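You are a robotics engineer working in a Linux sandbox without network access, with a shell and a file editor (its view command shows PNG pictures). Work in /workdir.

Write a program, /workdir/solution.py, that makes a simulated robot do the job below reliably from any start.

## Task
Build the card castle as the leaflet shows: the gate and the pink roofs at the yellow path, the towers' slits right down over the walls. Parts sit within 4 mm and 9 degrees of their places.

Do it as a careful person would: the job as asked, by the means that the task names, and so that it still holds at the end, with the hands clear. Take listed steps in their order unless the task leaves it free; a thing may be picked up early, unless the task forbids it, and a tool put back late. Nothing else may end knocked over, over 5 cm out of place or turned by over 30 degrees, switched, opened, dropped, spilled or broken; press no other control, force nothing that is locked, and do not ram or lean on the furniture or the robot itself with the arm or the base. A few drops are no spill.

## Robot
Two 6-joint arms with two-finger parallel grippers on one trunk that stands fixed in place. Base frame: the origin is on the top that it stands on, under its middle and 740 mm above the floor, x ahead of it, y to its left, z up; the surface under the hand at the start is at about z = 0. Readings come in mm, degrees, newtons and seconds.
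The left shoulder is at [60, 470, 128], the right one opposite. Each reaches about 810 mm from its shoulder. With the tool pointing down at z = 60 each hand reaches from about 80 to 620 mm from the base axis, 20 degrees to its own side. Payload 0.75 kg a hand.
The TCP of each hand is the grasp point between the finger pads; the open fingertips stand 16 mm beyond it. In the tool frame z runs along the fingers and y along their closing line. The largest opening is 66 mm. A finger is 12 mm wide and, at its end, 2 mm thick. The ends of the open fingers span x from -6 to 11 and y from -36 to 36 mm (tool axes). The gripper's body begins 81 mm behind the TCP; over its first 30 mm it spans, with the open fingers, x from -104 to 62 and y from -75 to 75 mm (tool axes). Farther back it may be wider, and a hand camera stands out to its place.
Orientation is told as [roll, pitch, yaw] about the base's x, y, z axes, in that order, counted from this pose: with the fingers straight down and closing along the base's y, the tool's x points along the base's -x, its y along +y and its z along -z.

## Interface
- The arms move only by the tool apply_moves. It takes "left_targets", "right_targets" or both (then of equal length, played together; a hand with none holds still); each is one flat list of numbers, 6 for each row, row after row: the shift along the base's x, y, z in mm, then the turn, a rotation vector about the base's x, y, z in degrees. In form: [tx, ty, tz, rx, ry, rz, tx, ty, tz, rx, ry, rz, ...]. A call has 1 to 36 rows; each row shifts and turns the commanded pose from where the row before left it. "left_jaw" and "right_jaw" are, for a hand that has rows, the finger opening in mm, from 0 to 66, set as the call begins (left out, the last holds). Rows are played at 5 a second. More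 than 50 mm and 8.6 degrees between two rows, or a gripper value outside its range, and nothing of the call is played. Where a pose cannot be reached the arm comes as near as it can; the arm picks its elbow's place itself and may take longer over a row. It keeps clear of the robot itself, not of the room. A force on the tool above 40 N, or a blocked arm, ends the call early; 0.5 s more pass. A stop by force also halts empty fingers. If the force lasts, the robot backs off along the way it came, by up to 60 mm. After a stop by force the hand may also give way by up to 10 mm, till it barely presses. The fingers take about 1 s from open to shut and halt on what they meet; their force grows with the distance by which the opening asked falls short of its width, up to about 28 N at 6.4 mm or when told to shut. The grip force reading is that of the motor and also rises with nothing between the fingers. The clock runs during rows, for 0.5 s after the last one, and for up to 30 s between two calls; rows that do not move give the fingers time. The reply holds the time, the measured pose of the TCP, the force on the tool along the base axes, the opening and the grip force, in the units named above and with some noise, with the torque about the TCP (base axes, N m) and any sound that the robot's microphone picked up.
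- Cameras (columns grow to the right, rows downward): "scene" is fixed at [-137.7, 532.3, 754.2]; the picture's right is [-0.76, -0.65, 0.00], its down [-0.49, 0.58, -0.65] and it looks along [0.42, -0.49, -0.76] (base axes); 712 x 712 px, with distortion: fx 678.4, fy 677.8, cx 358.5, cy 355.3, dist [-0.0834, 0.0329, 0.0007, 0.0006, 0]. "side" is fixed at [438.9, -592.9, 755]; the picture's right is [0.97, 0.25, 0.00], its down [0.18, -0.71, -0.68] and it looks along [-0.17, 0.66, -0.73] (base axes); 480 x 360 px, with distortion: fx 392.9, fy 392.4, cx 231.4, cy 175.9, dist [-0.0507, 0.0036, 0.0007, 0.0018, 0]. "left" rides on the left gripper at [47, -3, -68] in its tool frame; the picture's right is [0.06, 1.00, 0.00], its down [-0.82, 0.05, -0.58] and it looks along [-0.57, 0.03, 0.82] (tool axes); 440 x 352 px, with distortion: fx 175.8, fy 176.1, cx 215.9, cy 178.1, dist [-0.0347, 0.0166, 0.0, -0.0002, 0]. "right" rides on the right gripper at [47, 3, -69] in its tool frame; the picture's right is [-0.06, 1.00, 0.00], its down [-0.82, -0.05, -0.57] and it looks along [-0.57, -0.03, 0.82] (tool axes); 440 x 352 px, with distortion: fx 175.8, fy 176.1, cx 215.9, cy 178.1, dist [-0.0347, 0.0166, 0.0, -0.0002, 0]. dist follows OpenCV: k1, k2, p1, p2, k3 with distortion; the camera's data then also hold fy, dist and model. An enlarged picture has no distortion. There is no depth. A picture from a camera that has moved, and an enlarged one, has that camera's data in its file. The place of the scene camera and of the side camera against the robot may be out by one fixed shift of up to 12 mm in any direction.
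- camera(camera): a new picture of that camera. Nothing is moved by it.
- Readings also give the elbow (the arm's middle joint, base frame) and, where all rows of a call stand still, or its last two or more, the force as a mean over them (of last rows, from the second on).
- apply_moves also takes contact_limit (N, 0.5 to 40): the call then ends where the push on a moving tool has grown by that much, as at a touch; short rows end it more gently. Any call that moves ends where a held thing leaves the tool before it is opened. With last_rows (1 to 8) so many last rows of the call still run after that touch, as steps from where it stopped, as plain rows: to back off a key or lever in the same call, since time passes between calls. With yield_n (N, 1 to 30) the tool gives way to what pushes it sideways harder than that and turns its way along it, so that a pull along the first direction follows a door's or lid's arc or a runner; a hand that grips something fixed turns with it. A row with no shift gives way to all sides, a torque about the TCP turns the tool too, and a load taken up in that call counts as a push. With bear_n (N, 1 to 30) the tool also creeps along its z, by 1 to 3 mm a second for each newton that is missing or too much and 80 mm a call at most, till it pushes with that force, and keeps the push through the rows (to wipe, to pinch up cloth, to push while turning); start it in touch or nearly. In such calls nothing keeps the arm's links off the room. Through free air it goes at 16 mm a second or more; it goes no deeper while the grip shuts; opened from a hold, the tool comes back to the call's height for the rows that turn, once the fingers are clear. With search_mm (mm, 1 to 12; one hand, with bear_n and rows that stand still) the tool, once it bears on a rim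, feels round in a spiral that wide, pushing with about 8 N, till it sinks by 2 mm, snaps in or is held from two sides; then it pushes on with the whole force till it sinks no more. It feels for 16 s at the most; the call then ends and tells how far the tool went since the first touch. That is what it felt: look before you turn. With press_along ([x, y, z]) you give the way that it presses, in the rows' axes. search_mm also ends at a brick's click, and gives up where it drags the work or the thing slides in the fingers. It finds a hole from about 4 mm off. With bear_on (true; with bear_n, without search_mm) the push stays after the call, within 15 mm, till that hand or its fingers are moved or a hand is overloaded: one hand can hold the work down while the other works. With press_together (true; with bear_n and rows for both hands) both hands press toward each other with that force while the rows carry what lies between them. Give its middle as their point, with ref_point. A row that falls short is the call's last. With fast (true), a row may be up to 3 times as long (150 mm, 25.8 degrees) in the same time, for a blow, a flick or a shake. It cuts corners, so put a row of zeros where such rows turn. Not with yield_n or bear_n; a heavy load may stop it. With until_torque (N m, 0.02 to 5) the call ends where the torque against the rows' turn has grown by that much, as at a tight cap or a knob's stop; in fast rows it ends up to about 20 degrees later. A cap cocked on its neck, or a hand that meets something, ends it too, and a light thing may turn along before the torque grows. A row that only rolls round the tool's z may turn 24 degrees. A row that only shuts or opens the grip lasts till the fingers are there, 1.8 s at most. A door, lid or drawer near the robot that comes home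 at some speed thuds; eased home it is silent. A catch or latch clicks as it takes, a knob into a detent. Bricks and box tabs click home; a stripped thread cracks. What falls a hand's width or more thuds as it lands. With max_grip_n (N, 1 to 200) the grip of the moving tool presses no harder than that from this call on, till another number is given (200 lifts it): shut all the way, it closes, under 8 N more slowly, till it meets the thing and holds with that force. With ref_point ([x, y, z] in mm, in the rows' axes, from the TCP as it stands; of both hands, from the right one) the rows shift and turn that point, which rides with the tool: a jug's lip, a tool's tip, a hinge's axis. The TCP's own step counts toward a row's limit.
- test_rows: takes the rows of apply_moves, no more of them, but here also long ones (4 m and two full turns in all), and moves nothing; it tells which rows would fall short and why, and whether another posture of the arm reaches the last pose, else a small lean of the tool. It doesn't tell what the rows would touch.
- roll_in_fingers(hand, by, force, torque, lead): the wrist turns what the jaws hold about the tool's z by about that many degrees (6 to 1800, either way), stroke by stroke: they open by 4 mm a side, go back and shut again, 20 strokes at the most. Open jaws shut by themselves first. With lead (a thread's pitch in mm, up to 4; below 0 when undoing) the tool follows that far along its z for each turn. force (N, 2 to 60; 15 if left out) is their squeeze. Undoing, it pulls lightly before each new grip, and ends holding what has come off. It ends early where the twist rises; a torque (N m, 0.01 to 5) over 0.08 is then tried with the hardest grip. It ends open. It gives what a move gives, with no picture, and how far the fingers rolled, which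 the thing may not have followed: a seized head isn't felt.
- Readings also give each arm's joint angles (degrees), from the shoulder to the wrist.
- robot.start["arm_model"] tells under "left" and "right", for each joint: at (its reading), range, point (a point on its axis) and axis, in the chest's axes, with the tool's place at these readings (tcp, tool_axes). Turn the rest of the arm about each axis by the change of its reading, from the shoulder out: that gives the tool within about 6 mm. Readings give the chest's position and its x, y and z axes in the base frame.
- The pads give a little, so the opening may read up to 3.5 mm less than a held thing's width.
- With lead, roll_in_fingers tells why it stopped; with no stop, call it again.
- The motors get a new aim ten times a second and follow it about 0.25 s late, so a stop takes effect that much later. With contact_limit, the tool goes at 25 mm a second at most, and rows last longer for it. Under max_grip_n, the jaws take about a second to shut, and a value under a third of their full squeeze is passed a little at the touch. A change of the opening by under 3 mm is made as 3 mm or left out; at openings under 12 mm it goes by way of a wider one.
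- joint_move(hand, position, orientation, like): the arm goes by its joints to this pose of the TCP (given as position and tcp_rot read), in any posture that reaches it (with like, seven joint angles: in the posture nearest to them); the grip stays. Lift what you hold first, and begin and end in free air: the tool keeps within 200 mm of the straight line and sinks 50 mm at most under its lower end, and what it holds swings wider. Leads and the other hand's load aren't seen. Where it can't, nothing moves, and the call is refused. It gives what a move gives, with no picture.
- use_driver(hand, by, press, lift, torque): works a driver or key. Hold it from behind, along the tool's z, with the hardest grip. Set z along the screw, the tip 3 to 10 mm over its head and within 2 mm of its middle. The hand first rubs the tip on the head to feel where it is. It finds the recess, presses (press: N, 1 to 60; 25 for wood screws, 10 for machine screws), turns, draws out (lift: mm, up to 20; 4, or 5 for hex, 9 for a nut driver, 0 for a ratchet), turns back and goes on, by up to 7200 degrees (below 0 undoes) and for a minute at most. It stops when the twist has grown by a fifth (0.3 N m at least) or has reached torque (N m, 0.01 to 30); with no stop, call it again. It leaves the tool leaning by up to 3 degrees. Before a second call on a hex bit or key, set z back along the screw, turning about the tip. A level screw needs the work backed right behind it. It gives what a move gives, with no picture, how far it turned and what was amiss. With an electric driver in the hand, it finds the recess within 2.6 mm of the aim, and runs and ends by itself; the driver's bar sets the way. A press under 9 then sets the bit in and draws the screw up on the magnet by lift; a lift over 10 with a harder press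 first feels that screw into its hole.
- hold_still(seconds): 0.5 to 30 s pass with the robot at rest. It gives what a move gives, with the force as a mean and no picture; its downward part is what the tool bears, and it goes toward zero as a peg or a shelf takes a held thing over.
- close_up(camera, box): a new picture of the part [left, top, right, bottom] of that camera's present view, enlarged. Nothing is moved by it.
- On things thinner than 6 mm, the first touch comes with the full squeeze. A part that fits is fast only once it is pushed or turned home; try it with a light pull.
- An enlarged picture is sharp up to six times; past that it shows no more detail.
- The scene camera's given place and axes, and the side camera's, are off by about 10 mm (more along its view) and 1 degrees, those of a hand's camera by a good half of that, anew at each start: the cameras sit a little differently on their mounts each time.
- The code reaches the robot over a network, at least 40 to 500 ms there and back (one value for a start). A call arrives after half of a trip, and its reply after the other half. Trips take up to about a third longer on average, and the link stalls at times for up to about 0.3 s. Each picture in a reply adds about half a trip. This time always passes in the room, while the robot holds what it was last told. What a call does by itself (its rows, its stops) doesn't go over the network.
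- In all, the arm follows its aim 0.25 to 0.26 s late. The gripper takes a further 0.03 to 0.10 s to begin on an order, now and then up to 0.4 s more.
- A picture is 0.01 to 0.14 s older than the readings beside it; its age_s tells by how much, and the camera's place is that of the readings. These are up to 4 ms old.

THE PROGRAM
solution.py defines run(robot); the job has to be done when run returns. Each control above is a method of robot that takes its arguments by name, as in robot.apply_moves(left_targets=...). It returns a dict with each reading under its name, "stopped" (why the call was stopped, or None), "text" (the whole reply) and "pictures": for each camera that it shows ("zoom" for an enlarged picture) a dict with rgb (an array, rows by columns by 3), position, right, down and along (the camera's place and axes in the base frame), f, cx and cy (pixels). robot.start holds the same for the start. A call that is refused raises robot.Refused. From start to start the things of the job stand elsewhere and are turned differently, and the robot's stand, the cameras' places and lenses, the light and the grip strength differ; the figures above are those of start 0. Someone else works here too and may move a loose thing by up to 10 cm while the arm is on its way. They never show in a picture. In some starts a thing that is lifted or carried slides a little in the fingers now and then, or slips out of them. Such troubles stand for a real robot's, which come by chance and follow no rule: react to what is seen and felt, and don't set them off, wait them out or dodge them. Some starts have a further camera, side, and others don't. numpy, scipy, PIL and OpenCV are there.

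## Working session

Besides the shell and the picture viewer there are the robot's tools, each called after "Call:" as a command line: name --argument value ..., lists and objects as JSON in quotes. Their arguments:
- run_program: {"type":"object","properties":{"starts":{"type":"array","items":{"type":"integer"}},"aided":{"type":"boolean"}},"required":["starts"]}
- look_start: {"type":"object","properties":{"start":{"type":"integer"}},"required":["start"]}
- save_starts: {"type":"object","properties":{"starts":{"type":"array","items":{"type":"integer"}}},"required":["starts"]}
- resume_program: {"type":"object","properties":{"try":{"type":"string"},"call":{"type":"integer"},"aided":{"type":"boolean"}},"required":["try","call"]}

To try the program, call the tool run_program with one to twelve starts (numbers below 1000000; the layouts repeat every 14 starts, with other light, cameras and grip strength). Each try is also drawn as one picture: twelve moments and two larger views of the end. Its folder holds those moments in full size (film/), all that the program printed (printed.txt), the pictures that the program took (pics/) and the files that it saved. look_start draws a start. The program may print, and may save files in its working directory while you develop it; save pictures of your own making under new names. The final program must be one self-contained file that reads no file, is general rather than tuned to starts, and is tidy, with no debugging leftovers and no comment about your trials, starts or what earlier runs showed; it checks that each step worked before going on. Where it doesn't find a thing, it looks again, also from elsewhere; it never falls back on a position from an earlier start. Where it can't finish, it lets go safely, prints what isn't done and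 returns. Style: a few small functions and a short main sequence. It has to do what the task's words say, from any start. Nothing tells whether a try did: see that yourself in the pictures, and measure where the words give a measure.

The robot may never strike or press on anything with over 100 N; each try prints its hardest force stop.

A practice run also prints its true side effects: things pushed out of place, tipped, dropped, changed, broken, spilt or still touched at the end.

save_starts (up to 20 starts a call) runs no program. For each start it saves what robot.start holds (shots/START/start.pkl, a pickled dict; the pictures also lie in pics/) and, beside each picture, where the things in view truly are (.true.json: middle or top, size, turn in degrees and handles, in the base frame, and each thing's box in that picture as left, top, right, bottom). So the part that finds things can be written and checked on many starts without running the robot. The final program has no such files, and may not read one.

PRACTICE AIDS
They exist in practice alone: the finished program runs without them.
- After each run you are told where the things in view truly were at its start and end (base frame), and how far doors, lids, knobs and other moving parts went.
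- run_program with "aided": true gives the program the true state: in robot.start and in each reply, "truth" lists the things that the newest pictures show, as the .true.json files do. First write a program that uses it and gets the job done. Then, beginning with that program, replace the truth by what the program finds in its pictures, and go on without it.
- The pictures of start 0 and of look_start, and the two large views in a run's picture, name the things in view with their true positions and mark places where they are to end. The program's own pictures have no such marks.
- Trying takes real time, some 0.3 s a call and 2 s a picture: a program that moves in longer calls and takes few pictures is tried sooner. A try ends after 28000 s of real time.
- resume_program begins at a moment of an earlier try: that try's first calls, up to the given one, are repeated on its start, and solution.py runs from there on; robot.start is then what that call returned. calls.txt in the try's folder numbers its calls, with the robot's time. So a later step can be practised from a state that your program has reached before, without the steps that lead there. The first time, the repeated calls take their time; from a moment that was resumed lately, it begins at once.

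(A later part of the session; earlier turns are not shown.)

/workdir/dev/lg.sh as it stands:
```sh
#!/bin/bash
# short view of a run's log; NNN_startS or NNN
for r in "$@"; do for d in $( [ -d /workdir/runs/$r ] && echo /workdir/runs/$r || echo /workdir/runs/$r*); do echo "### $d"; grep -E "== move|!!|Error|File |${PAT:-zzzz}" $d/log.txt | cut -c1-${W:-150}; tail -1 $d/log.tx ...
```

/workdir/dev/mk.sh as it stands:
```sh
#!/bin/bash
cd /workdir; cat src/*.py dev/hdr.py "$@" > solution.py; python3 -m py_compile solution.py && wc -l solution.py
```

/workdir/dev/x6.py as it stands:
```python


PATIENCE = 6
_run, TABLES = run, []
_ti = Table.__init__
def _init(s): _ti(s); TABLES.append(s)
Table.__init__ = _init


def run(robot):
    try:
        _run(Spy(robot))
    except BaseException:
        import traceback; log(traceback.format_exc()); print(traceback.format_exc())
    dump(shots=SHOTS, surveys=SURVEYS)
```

Call:
run_program --starts '[0,3,4,6,8,9,11,13]' --aided true

```text
start 0: the program ran to its end; ended at 1954 s after 1178 calls; force stops 0; side effects: none; picture: runs/049_start0/film.png
truly, at the start (base frame, mm): castle base middle [216.0, -49.0, 10.0], turned -91.0 degrees; gate wall middle [305.0, -262.0, 38.0], turned 91.0 degrees; slit tower middle [125.0, -329.0, 54.0], turned -120.0 degrees; pink tower roof middle [331.0, 156.0, 39.0], turned -110.0 degrees; castle wall middle [260.0, -262.0, 38.0], turned 91.0 degrees; slit tower middle [158.0, -217.0, 54.0], turned 116.0 degrees; pink tower roof middle [207.0, 243.0, 39.0], turned -67.0 degrees; castle wall middle [215.0, -263.0, 38.0], turned 91.0 degrees; slit tower middle [10.0, 195.0, 22.0], turned -78.0 degrees; blue tower roof middle [353.0, 271.0, 39.0], turned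 -75.0 degrees; castle wall middle [350.0, -261.0, 38.0], turned 91.0 degrees; slit tower middle [107.0, 293.0, 54.0], turned 130.0 degrees; blue tower roof middle [202.0, 112.0, 36.0], turned -134.0 degrees; tower board middle [219.0, 214.0, 3.0], turned 92.0 degrees; wall board middle [235.0, -263.0, 10.0], turned 91.0 degrees
truly, at the end (base frame, mm): castle base middle [216.0, -49.0, 10.0], turned -91.0 degrees; gate wall middle [151.0, -48.0, 44.0], turned -91.0 degrees; slit tower middle [151.0, -113.0, 60.0], turned 0.0 degrees; pink tower roof middle [151.0, -113.0, 130.0], turned -149.0 degrees; castle wall middle [217.0, 16.0, 44.0], turned 0.0 degrees; slit tower middle [280.0, -114.0, 60.0], turned 90.0 degrees; pink tower roof middle [152.0, 17.0, 130.0], turned -117.0 degrees; castle wall middle [281.0, -50.0, 44.0], turned 90.0 degrees; slit tower middle [152.0, 17.0, 60.0], turned -91.0 degrees; blue tower roof middle [280.0, -113.0, 130.0], turned 1.0 degrees; castle wall middle [215.0, -114.0, 44.0], turned 179.0 degrees; slit tower middle [282.0, 16.0, 60.0], turned 179.0 degrees; blue tower roof middle [282.0, 16.0, 130.0], turned -134.0 degrees; wall board middle [235.0, -263.0, 10.0], turned 91.0 degrees; tower board middle [219.0, 214.0, 3.0], turned 92.0 degrees
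Looking again: stopped in row 13 (right hand): the held thing left the tool; the commanded pose is now the measured one.
Looking again: dropped.
Looking again: dropped.
Looking again: dropped.
Looking again: dropped.
The castle is built.

start 3: the program ran to its end; ended at 1910 s after 1096 calls; force stops 0; side effects: none; picture: runs/049_start3/film.png
truly, at the start (base frame, mm): castle base middle [201.0, -26.0, 10.0], turned -92.0 degrees; gate wall middle [44.0, 218.0, 38.0], turned -93.0 degrees; slit tower middle [201.0, 281.0, 54.0], turned -106.0 degrees; pink tower roof middle [36.0, -179.0, 39.0], turned -73.0 degrees; castle wall middle [89.0, 216.0, 38.0], turned -93.0 degrees; slit tower middle [209.0, 144.0, 54.0], turned 170.0 degrees; pink tower roof middle [142.0, -301.0, 39.0], turned 83.0 degrees; castle wall middle [134.0, 214.0, 38.0], turned -93.0 degrees; slit tower middle [248.0, -195.0, 54.0], turned 52.0 degrees; blue tower roof middle [26.0, -288.0, 39.0], turned -60.0 degrees; castle wall middle [-1.0, 220.0, 38.0], turned -93.0 degrees; slit tower middle [273.0, -325.0, 54.0], turned 22.0 degrees; blue tower roof middle [152.0, -215.0, 39.0], turned 83.0 degrees; tower board middle [147.0, -258.0, 3.0], turned -97.0 degrees; coin chute middle [330.0, -695.0, 46.0], turned -180.0 degrees; castle leaflet middle [443.0, -65.0, 133.0], turned -90.0 degrees
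truly, at the end (base frame, mm): castle base middle [201.0, -26.0, 10.0], turned -92.0 degrees; gate wall middle [136.0, -25.0, 44.0], turned -92.0 degrees; slit tower middle [264.0, -94.0, 60.0], turned 88.0 degrees; pink tower roof middle [139.0, 40.0, 130.0], turned -75.0 degrees; castle wall middle [203.0, 38.0, 44.0], turned -2.0 degrees; slit tower middle [138.0, 40.0, 60.0], turned -93.0 degrees; pink tower roof middle [134.0, -90.0, 130.0], turned 80.0 degrees; castle wall middle [266.0, -29.0, 44.0], turned -92.0 degrees; slit tower middle [134.0, -89.0, 60.0], turned -2.0 degrees; blue tower roof middle [269.0, 37.0, 130.0], turned -128.0 degrees; castle wall middle [200.0, -91.0, 44.0], turned -2.0 degrees; slit tower middle [268.0, 37.0, 60.0], turned 179.0 degrees; blue tower roof middle [264.0, -94.0, 130.0], turned 79.0 degrees; castle leaflet middle [443.0, -65.0, 133.0], turned -90.0 degrees; tower board middle [147.0, -258.0, 3.0], turned -97.0 degrees; wall board middle [114.0, 215.0, 10.0], turned -93.0 degrees
Looking again: dropped.
Looking again: dropped.
Looking again: dropped.
Looking again: the tower has slipped.
Looking again: dropped.
The castle is built.

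start 4: the program ran to its end; ended at 1784 s after 1048 calls; force stops 0; side effects: none; picture: runs/049_start4/film.png
truly, at the start (base frame, mm): castle base middle [182.0, 39.0, 10.0], turned -89.0 degrees; gate wall middle [35.0, 258.0, 38.0], turned -94.0 degrees; slit tower middle [160.0, 359.0, 50.0], turned -141.0 degrees; pink tower roof middle [3.0, -152.0, 39.0], turned -32.0 degrees; castle wall middle [80.0, 255.0, 38.0], turned -94.0 degrees; slit tower middle [232.0, 218.0, 54.0], turned 59.0 degrees; pink tower roof middle [117.0, -260.0, 39.0], turned 84.0 degrees; castle wall middle [125.0, 252.0, 38.0], turned -94.0 degrees; slit tower middle [244.0, -189.0, 54.0], turned -57.0 degrees; blue tower roof middle [2.0, -288.0, 39.0], turned -18.0 degrees; castle wall middle [-10.0, 262.0, 38.0], turned -94.0 degrees; slit tower middle [186.0, -257.0, 54.0], turned -103.0 degrees; blue tower roof middle [125.0, -120.0, 36.0], turned -176.0 degrees; tower board middle [122.0, -217.0, 3.0], turned -96.0 degrees; coin chute middle [330.0, -645.0, 46.0], turned 180.0 degrees
truly, at the end (base frame, mm): castle base middle [182.0, 39.0, 10.0], turned -89.0 degrees; gate wall middle [117.0, 39.0, 44.0], turned -89.0 degrees; slit tower middle [116.0, 103.0, 60.0], turned -88.0 degrees; pink tower roof middle [116.0, 103.0, 130.0], turned -58.0 degrees; castle wall middle [180.0, 104.0, 44.0], turned 1.0 degrees; slit tower middle [246.0, 105.0, 60.0], turned -179.0 degrees; pink tower roof middle [119.0, -27.0, 130.0], turned -94.0 degrees; castle wall middle [247.0, 40.0, 44.0], turned -89.0 degrees; slit tower middle [248.0, -25.0, 60.0], turned 91.0 degrees; blue tower roof middle [247.0, 105.0, 130.0], turned -86.0 degrees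; castle wall middle [184.0, -26.0, 44.0], turned 1.0 degrees; slit tower middle [118.0, -27.0, 60.0], turned 2.0 degrees; blue tower roof middle [248.0, -25.0, 130.0], turned 64.0 degrees; tower board middle [122.0, -217.0, 3.0], turned -96.0 degrees; wall board middle [105.0, 253.0, 10.0], turned -94.0 degrees; castle leaflet middle [498.0, -4.0, 133.0], turned -81.0 degrees
Looking again: dropped.
Looking again: dropped.
Looking again: dropped.
Looking again: dropped.
The castle is built.

start 6: the program ran to its end; ended at 1870 s after 1067 calls; force stops 0; side effects: ca roof0 is still touched; picture: runs/049_start6/film.png
truly, at the start (base frame, mm): castle base middle [166.0, 26.0, 10.0], turned -90.0 degrees; gate wall middle [74.0, 264.0, 38.0], turned -90.0 degrees; slit tower middle [217.0, 312.0, 54.0], turned 156.0 degrees; pink tower roof middle [20.0, -148.0, 39.0], turned -84.0 degrees; castle wall middle [119.0, 264.0, 38.0], turned -90.0 degrees; slit tower middle [209.0, 192.0, 54.0], turned -135.0 degrees; pink tower roof middle [140.0, -248.0, 39.0], turned 82.0 degrees; castle wall middle [164.0, 264.0, 38.0], turned -90.0 degrees; slit tower middle [258.0, -146.0, 54.0], turned 157.0 degrees; blue tower roof middle [16.0, -285.0, 36.0], turned 112.0 degrees; castle wall middle [29.0, 265.0, 38.0], turned -90.0 degrees; slit tower middle [256.0, -259.0, 54.0], turned -142.0 degrees; blue tower roof middle [153.0, -163.0, 39.0], turned 82.0 degrees; tower board middle [147.0, -205.0, 3.0], turned -98.0 degrees; coin chute middle [330.0, -645.0, 46.0], turned 180.0 degrees; wall board middle [144.0, 264.0, 10.0], turned -90.0 degrees
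truly, at the end (base frame, mm): castle base middle [167.0, 25.0, 10.0], turned -90.0 degrees; gate wall middle [103.0, 25.0, 44.0], turned -90.0 degrees; slit tower middle [232.0, 90.0, 60.0], turned 178.0 degrees; pink tower roof middle [65.0, 8.0, 53.0], turned -82.0 degrees; castle wall middle [166.0, -40.0, 44.0], turned 0.0 degrees; slit tower middle [103.0, 90.0, 60.0], turned -87.0 degrees; pink tower roof middle [102.0, -39.0, 130.0], turned 61.0 degrees; castle wall middle [232.0, 26.0, 44.0], turned -90.0 degrees; slit tower middle [231.0, -40.0, 60.0], turned 90.0 degrees; blue tower roof middle [233.0, 89.0, 130.0], turned 20.0 degrees; castle wall middle [168.0, 91.0, 44.0], turned 0.0 degrees; slit tower middle [102.0, -39.0, 60.0], turned -3.0 degrees; blue tower roof middle [232.0, -39.0, 130.0], turned 88.0 degrees; coin chute middle [330.0, -645.0, 46.0], turned 180.0 degrees; wall board middle [144.0, 264.0, 10.0], turned -90.0 degrees; tower board middle [147.0, -205.0, 3.0], turned -98.0 degrees
Looking again: dropped.
Looking again: dropped.
Looking again: no pink roof can be taken.
Looking again: no pink roof can be taken.
Looking again: no pink roof can be taken.
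Looking again: no pink roof can be taken.
Looking again: no pink roof can be taken.
Not done: 1 x pink roof

start 8: the program ran to its end; ended at 2156 s after 1259 calls; force stops 0; side effects: none; picture: runs/049_start8/film.png
truly, at the start (base frame, mm): castle base middle [169.0, -32.0, 10.0], turned -93.0 degrees; gate wall middle [77.0, 184.0, 38.0], turned -87.0 degrees; slit tower middle [236.0, 327.0, 48.0], turned -120.0 degrees; pink tower roof middle [6.0, -196.0, 39.0], turned 75.0 degrees; castle wall middle [122.0, 187.0, 38.0], turned -87.0 degrees; slit tower middle [216.0, 168.0, 54.0], turned -19.0 degrees; pink tower roof middle [166.0, -272.0, 39.0], turned 96.0 degrees; castle wall middle [167.0, 189.0, 38.0], turned -87.0 degrees; slit tower middle [235.0, -191.0, 54.0], turned 2.0 degrees; blue tower roof middle [-17.0, -288.0, 36.0], turned -43.0 degrees; castle wall middle [32.0, 182.0, 38.0], turned -87.0 degrees; slit tower middle [248.0, -318.0, 54.0], turned 156.0 degrees; blue tower roof middle [143.0, -200.0, 39.0], turned -97.0 degrees; coin chute middle [330.0, -695.0, 46.0], turned -180.0 degrees; wall board middle [147.0, 188.0, 10.0], turned -87.0 degrees; tower board middle [137.0, -263.0, 3.0], turned -93.0 degrees
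truly, at the end (base frame, mm): castle base middle [169.0, -32.0, 10.0], turned -93.0 degrees; gate wall middle [104.0, -28.0, 44.0], turned -93.0 degrees; slit tower middle [107.0, 36.0, 60.0], turned -94.0 degrees; pink tower roof middle [-66.0, -193.0, 17.0], turned 93.0 degrees; castle wall middle [234.0, -36.0, 44.0], turned -93.0 degrees; slit tower middle [237.0, 28.0, 60.0], turned 175.0 degrees; pink tower roof middle [101.0, -94.0, 130.0], turned 111.0 degrees; castle wall middle [171.0, 33.0, 44.0], turned -3.0 degrees; slit tower middle [100.0, -93.0, 60.0], turned -3.0 degrees; blue tower roof middle [237.0, 28.0, 130.0], turned 38.0 degrees; castle wall middle [165.0, -97.0, 44.0], turned -4.0 degrees; slit tower middle [230.0, -101.0, 60.0], turned 87.0 degrees; blue tower roof middle [230.0, -100.0, 130.0], turned -96.0 degrees; coin chute middle [330.0, -695.0, 46.0], turned -180.0 degrees; tower board middle [137.0, -263.0, 3.0], turned -93.0 degrees; wall board middle [146.0, 188.0, 10.0], turned -87.0 degrees
Looking again: dropped.
Looking again: dropped.
Looking again: there is no free way.
Looking again: no pink roof can be taken.
Looking again: no pink roof can be taken.
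Looking again: no pink roof can be taken.
Looking again: no pink roof can be taken.
Looking again: no pink roof can be taken.
Looking again: no pink roof can be taken.
Not done: 1 x pink roof

start 9: the program ran to its end; ended at 1684 s after 1009 calls; force stops 0; side effects: none; picture: runs/049_start9/film.png
truly, at the start (base frame, mm): castle base middle [181.0, 2.0, 10.0], turned -93.0 degrees; gate wall middle [87.0, 210.0, 38.0], turned -87.0 degrees; slit tower middle [198.0, 372.0, 48.0], turned -21.0 degrees; pink tower roof middle [21.0, -141.0, 39.0], turned 20.0 degrees; castle wall middle [132.0, 213.0, 38.0], turned -87.0 degrees; slit tower middle [265.0, 186.0, 54.0], turned 48.0 degrees; pink tower roof middle [136.0, -275.0, 39.0], turned 81.0 degrees; castle wall middle [177.0, 215.0, 38.0], turned -87.0 degrees; slit tower middle [275.0, -210.0, 54.0], turned 21.0 degrees; blue tower roof middle [-17.0, -263.0, 36.0], turned 0.0 degrees; castle wall middle [42.0, 208.0, 38.0], turned -87.0 degrees; slit tower middle [213.0, -270.0, 54.0], turned -101.0 degrees; blue tower roof middle [150.0, -190.0, 39.0], turned 81.0 degrees; coin chute middle [330.0, -645.0, 46.0], turned -180.0 degrees; tower board middle [143.0, -232.0, 3.0], turned -99.0 degrees; wall board middle [157.0, 214.0, 10.0], turned -87.0 degrees
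truly, at the end (base frame, mm): castle base middle [181.0, 2.0, 10.0], turned -93.0 degrees; gate wall middle [116.0, 5.0, 44.0], turned -92.0 degrees; slit tower middle [249.0, 64.0, 60.0], turned 175.0 degrees; pink tower roof middle [22.0, -138.0, 39.0], turned 21.0 degrees; castle wall middle [185.0, 67.0, 44.0], turned -3.0 degrees; slit tower middle [119.0, 70.0, 60.0], turned -93.0 degrees; pink tower roof middle [136.0, -275.0, 39.0], turned 81.0 degrees; castle wall middle [246.0, -1.0, 44.0], turned -93.0 degrees; slit tower middle [113.0, -60.0, 60.0], turned -3.0 degrees; blue tower roof middle [-44.0, -299.0, 17.0], turned 139.0 degrees; castle wall middle [177.0, -63.0, 44.0], turned -3.0 degrees; slit tower middle [243.0, -66.0, 60.0], turned 89.0 degrees; blue tower roof middle [244.0, -66.0, 130.0], turned 82.0 degrees; coin chute middle [330.0, -645.0, 46.0], turned -180.0 degrees; tower board middle [143.0, -233.0, 3.0], turned -99.0 degrees; wall board middle [157.0, 214.0, 10.0], turned -87.0 degrees
Looking again: dropped.
Looking again: dropped.
Looking again: no blue roof can be taken.
Looking again: no blue roof can be taken.
Looking again: no blue roof can be taken.
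Looking again: no blue roof can be taken.
Looking again: no blue roof can be taken.
Not done: 1 x blue roof, 2 x pink roof

start 11: the program ran to its end; ended at 1081 s after 791 calls; force stops 0; side effects: none; picture: runs/049_start11/film.png
truly, at the start (base frame, mm): castle base middle [173.0, -42.0, 10.0], turned 85.0 degrees; gate wall middle [38.0, 201.0, 38.0], turned -90.0 degrees; slit tower middle [190.0, 285.0, 54.0], turned 29.0 degrees; pink tower roof middle [7.0, -256.0, 39.0], turned -172.0 degrees; castle wall middle [83.0, 202.0, 38.0], turned -90.0 degrees; slit tower middle [204.0, 160.0, 54.0], turned 110.0 degrees; pink tower roof middle [104.0, -298.0, 39.0], turned 89.0 degrees; castle wall middle [128.0, 202.0, 38.0], turned -90.0 degrees; slit tower middle [212.0, -204.0, 54.0], turned -147.0 degrees; blue tower roof middle [2.0, -330.0, 39.0], turned 5.0 degrees; castle wall middle [-7.0, 201.0, 38.0], turned -90.0 degrees; slit tower middle [168.0, -290.0, 54.0], turned -5.0 degrees; blue tower roof middle [105.0, -212.0, 39.0], turned 89.0 degrees; coin chute middle [330.0, -695.0, 46.0], turned -180.0 degrees; tower board middle [104.0, -255.0, 3.0], turned -91.0 degrees; wall board middle [108.0, 202.0, 10.0], turned -90.0 degrees
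truly, at the end (base frame, mm): castle base middle [173.0, -42.0, 10.0], turned 85.0 degrees; gate wall middle [237.0, -47.0, 44.0], turned -95.0 degrees; slit tower middle [114.0, 28.0, 60.0], turned -96.0 degrees; pink tower roof middle [243.0, 16.0, 130.0], turned 163.0 degrees; castle wall middle [108.0, -36.0, 44.0], turned -95.0 degrees; slit tower middle [243.0, 17.0, 60.0], turned 174.0 degrees; pink tower roof middle [233.0, -113.0, 130.0], turned 88.0 degrees; castle wall middle [178.0, 22.0, 44.0], turned -5.0 degrees; slit tower middle [232.0, -113.0, 60.0], turned 86.0 degrees; blue tower roof middle [114.0, 28.0, 130.0], turned -38.0 degrees; castle wall middle [166.0, -107.0, 44.0], turned -5.0 degrees; slit tower middle [102.0, -101.0, 60.0], turned -4.0 degrees; blue tower roof middle [102.0, -101.0, 130.0], turned 86.0 degrees; castle leaflet middle [422.0, -80.0, 133.0], turned -86.0 degrees; tower board middle [104.0, -255.0, 3.0], turned -91.0 degrees; wall board middle [108.0, 202.0, 10.0], turned -90.0 degrees
Looking again: a blue roof isn't where it was.
Looking again: dropped.
The castle is built.

start 13: the program ran to its end; ended at 2407 s after 1377 calls; force stops 0; side effects: none; picture: runs/049_start13/film.png
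truly, at the start (base frame, mm): castle base middle [184.0, -36.0, 10.0], turned -91.0 degrees; gate wall middle [56.0, 208.0, 38.0], turned -92.0 degrees; slit tower middle [219.0, 276.0, 54.0], turned 19.0 degrees; pink tower roof middle [22.0, -195.0, 39.0], turned -159.0 degrees; castle wall middle [101.0, 206.0, 38.0], turned -92.0 degrees; slit tower middle [360.0, 99.0, 22.0], turned 29.0 degrees; pink tower roof middle [134.0, -275.0, 39.0], turned 173.0 degrees; castle wall middle [146.0, 204.0, 38.0], turned -92.0 degrees; slit tower middle [212.0, -214.0, 54.0], turned -17.0 degrees; blue tower roof middle [3.0, -309.0, 39.0], turned -45.0 degrees; castle wall middle [11.0, 210.0, 38.0], turned -92.0 degrees; slit tower middle [255.0, -325.0, 54.0], turned 166.0 degrees; blue tower roof middle [134.0, -193.0, 39.0], turned -53.0 degrees; coin chute middle [330.0, -695.0, 46.0], turned 180.0 degrees; tower board middle [135.0, -256.0, 3.0], turned -88.0 degrees; castle leaflet middle [509.0, -66.0, 133.0], turned -84.0 degrees
truly, at the end (base frame, mm): castle base middle [184.0, -36.0, 10.0], turned -91.0 degrees; gate wall middle [119.0, -34.0, 44.0], turned -91.0 degrees; slit tower middle [121.0, 30.0, 60.0], turned -91.0 degrees; pink tower roof middle [122.0, 30.0, 130.0], turned -159.0 degrees; castle wall middle [182.0, -101.0, 44.0], turned -1.0 degrees; slit tower middle [118.0, -99.0, 60.0], turned 0.0 degrees; pink tower roof middle [119.0, -99.0, 130.0], turned 127.0 degrees; castle wall middle [249.0, -37.0, 44.0], turned -92.0 degrees; slit tower middle [248.0, -102.0, 60.0], turned 90.0 degrees; blue tower roof middle [251.0, 27.0, 130.0], turned -120.0 degrees; castle wall middle [186.0, 29.0, 44.0], turned -1.0 degrees; slit tower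 middle [251.0, 28.0, 60.0], turned 178.0 degrees; blue tower roof middle [248.0, -102.0, 130.0], turned -54.0 degrees; castle leaflet middle [509.0, -66.0, 133.0], turned -84.0 degrees; tower board middle [135.0, -256.0, 3.0], turned -88.0 degrees; wall board middle [126.0, 205.0, 10.0], turned -92.0 degrees
Looking again: stopped in row 1 (left hand): the held thing left the tool; the commanded pose is now the measured one.
Looking again: a wall isn't where it was.
Looking again: dropped.
Looking again: dropped.
Looking again: dropped.
Looking again: dropped.
The castle is built.
```

```bash
cd /workdir; for f in runs/0[34][0-9]_*/log.txt; do awk -v f=$(basename $(dirname $f)) '/== move/{m=$0; n++} /!! TROUBLE/ && /left the tool|isn.t where|isn.t in the fingers|has slipped/{sub(/.*== move/,"",m); t=$0; sub(/.*TROUBLE/,"",t); print f, "move",n, substr(m,1,36), "|", substr(t,1,62)}' $f; done | grep -v "^04[345]" | awk '{k=$1; if(c[k]++<3) print}' | tail -50
```

```text
032_start7 move 4  wall [ 149. -201.   50.] 1 [198.  9 |  a wall isn't where it was 245
032_start9 move 9  blue roof [ 146. -190.   41.] 10 [2 |  a blue roof isn't where it was 525
034_start10 move 2  gate [ 88. 212.  39.] 0 [116.  -7.  |  stopped in row 4 (left hand): the held thing left the tool; t
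034_start3 move 11  pink roof [ 151. -300.   41.] 9 [14 |  a pink roof isn't where it was 637
034_start5 move 7  tower [ 221. -367.   23.] 4 [97. 82 |  the castle isn't where it was 465
039_start10 move 10  blue roof [ 143. -224.   40.] 10 [2 |  a blue roof isn't where it was 560
039_start11 move 10  blue roof [  -2. -327.   41.] 10 [1 |  stopped in row 4 (right hand): the held thing left the tool; 
039_start11 move 11  blue roof [  -2. -326.   41.] 10 [1 |  stopped in row 4 (right hand): the held thing left the tool; 
039_start25 move 9  blue roof [ 102. -211.   41.] 11 [  |  a blue roof isn't where it was 554
040_start25 move 10  blue roof [  -2. -328.   40.] None  |  stopped in row 17 (right hand): the held thing left the tool;
041_start1 move 4  wall [  4. 201.  39.] 1 [203. -71.  |  stopped in row 23 (left hand): the held thing left the tool; 
041_start10 move 2  gate [ 88. 212.  39.] 0 [117.  -7.  |  stopped in row 4 (left hand): the held thing left the tool; t
041_start11 move 9  blue roof [ 103. -211.   40.] 11 [  |  a blue roof isn't where it was 536
041_start3 move 1  gate [ 51. 219.  38.] 0 [144. -23.  |  stopped in row 14 (left hand): the held thing left the tool; 
041_start3 move 11  pink roof [ 150. -300.   40.] 9 [14 |  a pink roof isn't where it was 734
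042_start0 move 5  wall [ 380. -196.    7.] 2 [284. -5 |  the wall isn't in the fingers 376
042_start4 move 7  wall [277. 384.   3.] 1 [187. -26.  |  the wall isn't in the fingers 445
042_start9 move 7  wall [408. 225.   1.] 3 [181.  67.  |  the wall isn't in the fingers 463
046_start109 move 4  wall [-11. 213.  39.] 3 [ 166. -108 |  a wall isn't where it was 248
048_start129 move 11  pink roof [ 150. -300.   39.] 9 [14 |  a pink roof isn't where it was 622 
048_start131 move 13  tower [310. 319.  20.] None [330. 2 |  a tower isn't where it was 880 
049_start0 move 1  gate [ 307. -261.   39.] 0 [154. -4 |  stopped in row 13 (right hand): the held thing left the tool;
049_start11 move 9  blue roof [ 102. -211.   40.] 11 [  |  a blue roof isn't where it was 519 
049_start13 move 2  wall [106. 204.  40.] 3 [188.  26.  |  stopped in row 1 (left hand): the held thing left the tool; t
049_start13 move 8  wall [378. 375.  -1.] 1 [ 182. -105 |  a wall isn't where it was 453 
049_start3 move 11  tower [ 279. -408.   22.] 7 [276.   |  the tower has slipped 699 
```

```bash
cd /workdir; for r in 049_start6 049_start8 049_start9; do PAT='barred' W=130 dev/lg.sh $r | tail -14; done
```

```text
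  940 !! TROUBLE dropped 530 
 1020 == move tower [ 246. -256.   55.] 5 [ 96. -39.  13.] right 1.79 -35.0 591
 1108 == move blue roof [ 149. -162.   41.] 10 [225. -40. 101.] right 0.03 -20.0 655
 1147 == move blue roof [  14. -286.   38.] 11 [225.  90. 100.] right 6.01 -40.0 695
 1192 == move pink roof [ 136. -247.   42.] 9 [ 95. -40. 101.] right 1.2 -40.0 735
 1229 == move pink roof [  17. -148.   40.] 8 [ 95.  90. 100.] right 3.91 -45.0 774
 1247 !! DROP pink roof [ 68.76  12.91 235.7 ] 0.67
 1250 !! TROUBLE dropped 790 
 1592 !! TROUBLE no pink roof can be taken 849 
 1752 !! TROUBLE no pink roof can be taken 900 
 1914 !! TROUBLE no pink roof can be taken 960 
 2056 !! TROUBLE no pink roof can be taken 1011 
 2194 !! TROUBLE no pink roof can be taken 1063 
 2194 !! TROUBLE no pink roof can be taken 1063 
 1153 !! TROUBLE dropped 704 
 1276 == move pink roof [ 167. -270.   42.] None [ 228. -288.    6.] right 0.69 -20.0 773
 1318 == move blue roof [ 101. -151.   17.] None [ 373. -470.   33.] right 32.77 -120.0 806
 1382 == move blue roof [ 387. -444.   19.] 11 [237.  31.  98.] right 10.7 -75.0 839
 1411 !! TROUBLE there is no free way 852 
 1513 == move blue roof [ 394. -431.   37.] 11 [237.  31.  98.] right 0.03 -25.0 923
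 1550 == move pink roof [ 228. -289.   41.] 9 [103. -93. 100.] right 0.68 -35.0 962
 1590 !! TROUBLE no pink roof can be taken 997 
 1644 !! TROUBLE no pink roof can be taken 1047 
 1693 !! TROUBLE no pink roof can be taken 1099 
 1742 !! TROUBLE no pink roof can be taken 1151 
 1783 !! TROUBLE no pink roof can be taken 1203 
 1822 !! TROUBLE no pink roof can be taken 1255 
 1822 !! TROUBLE no pink roof can be taken 1255 
  899 !! DROP tower [245.75 -64.35 229.27] 0.42
  900 !! TROUBLE dropped 526 
 1008 == move tower [318. -49.  22.] None [414. 366.   0.] left 10.45 -75.0 590
 1055 == move tower [416. 367.  47.] 5 [110. -60.  13.] left 1.61 -40.0 624
 1171 == move blue roof [ 146. -190.   40.] 10 [239. -67.  99.] right 0.07 -20.0 685
 1205 == move blue roof [ -22. -263.   38.] 11 [247.  64.  99.] right 4.65 -60.0 725
 1228 !! DROP blue roof [   7.15 -182.53  119.05] 0.15
 1229 !! TROUBLE dropped 740 
 1304 !! TROUBLE no blue roof can be taken 798 
 1357 !! TROUBLE no blue roof can be taken 849 
 1420 !! TROUBLE no blue roof can be taken 901 
 1480 !! TROUBLE no blue roof can be taken 953 
 1536 !! TROUBLE no blue roof can be taken 1005 
 1536 !! TROUBLE no blue roof can be taken 1005 
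```

```bash
cd /workdir; dev/mk.sh dev/x6.py; rm -f runs/00*/log.pkl runs/01*/log.pkl runs/02*/log.pkl
```

```text
2038 solution.py
```

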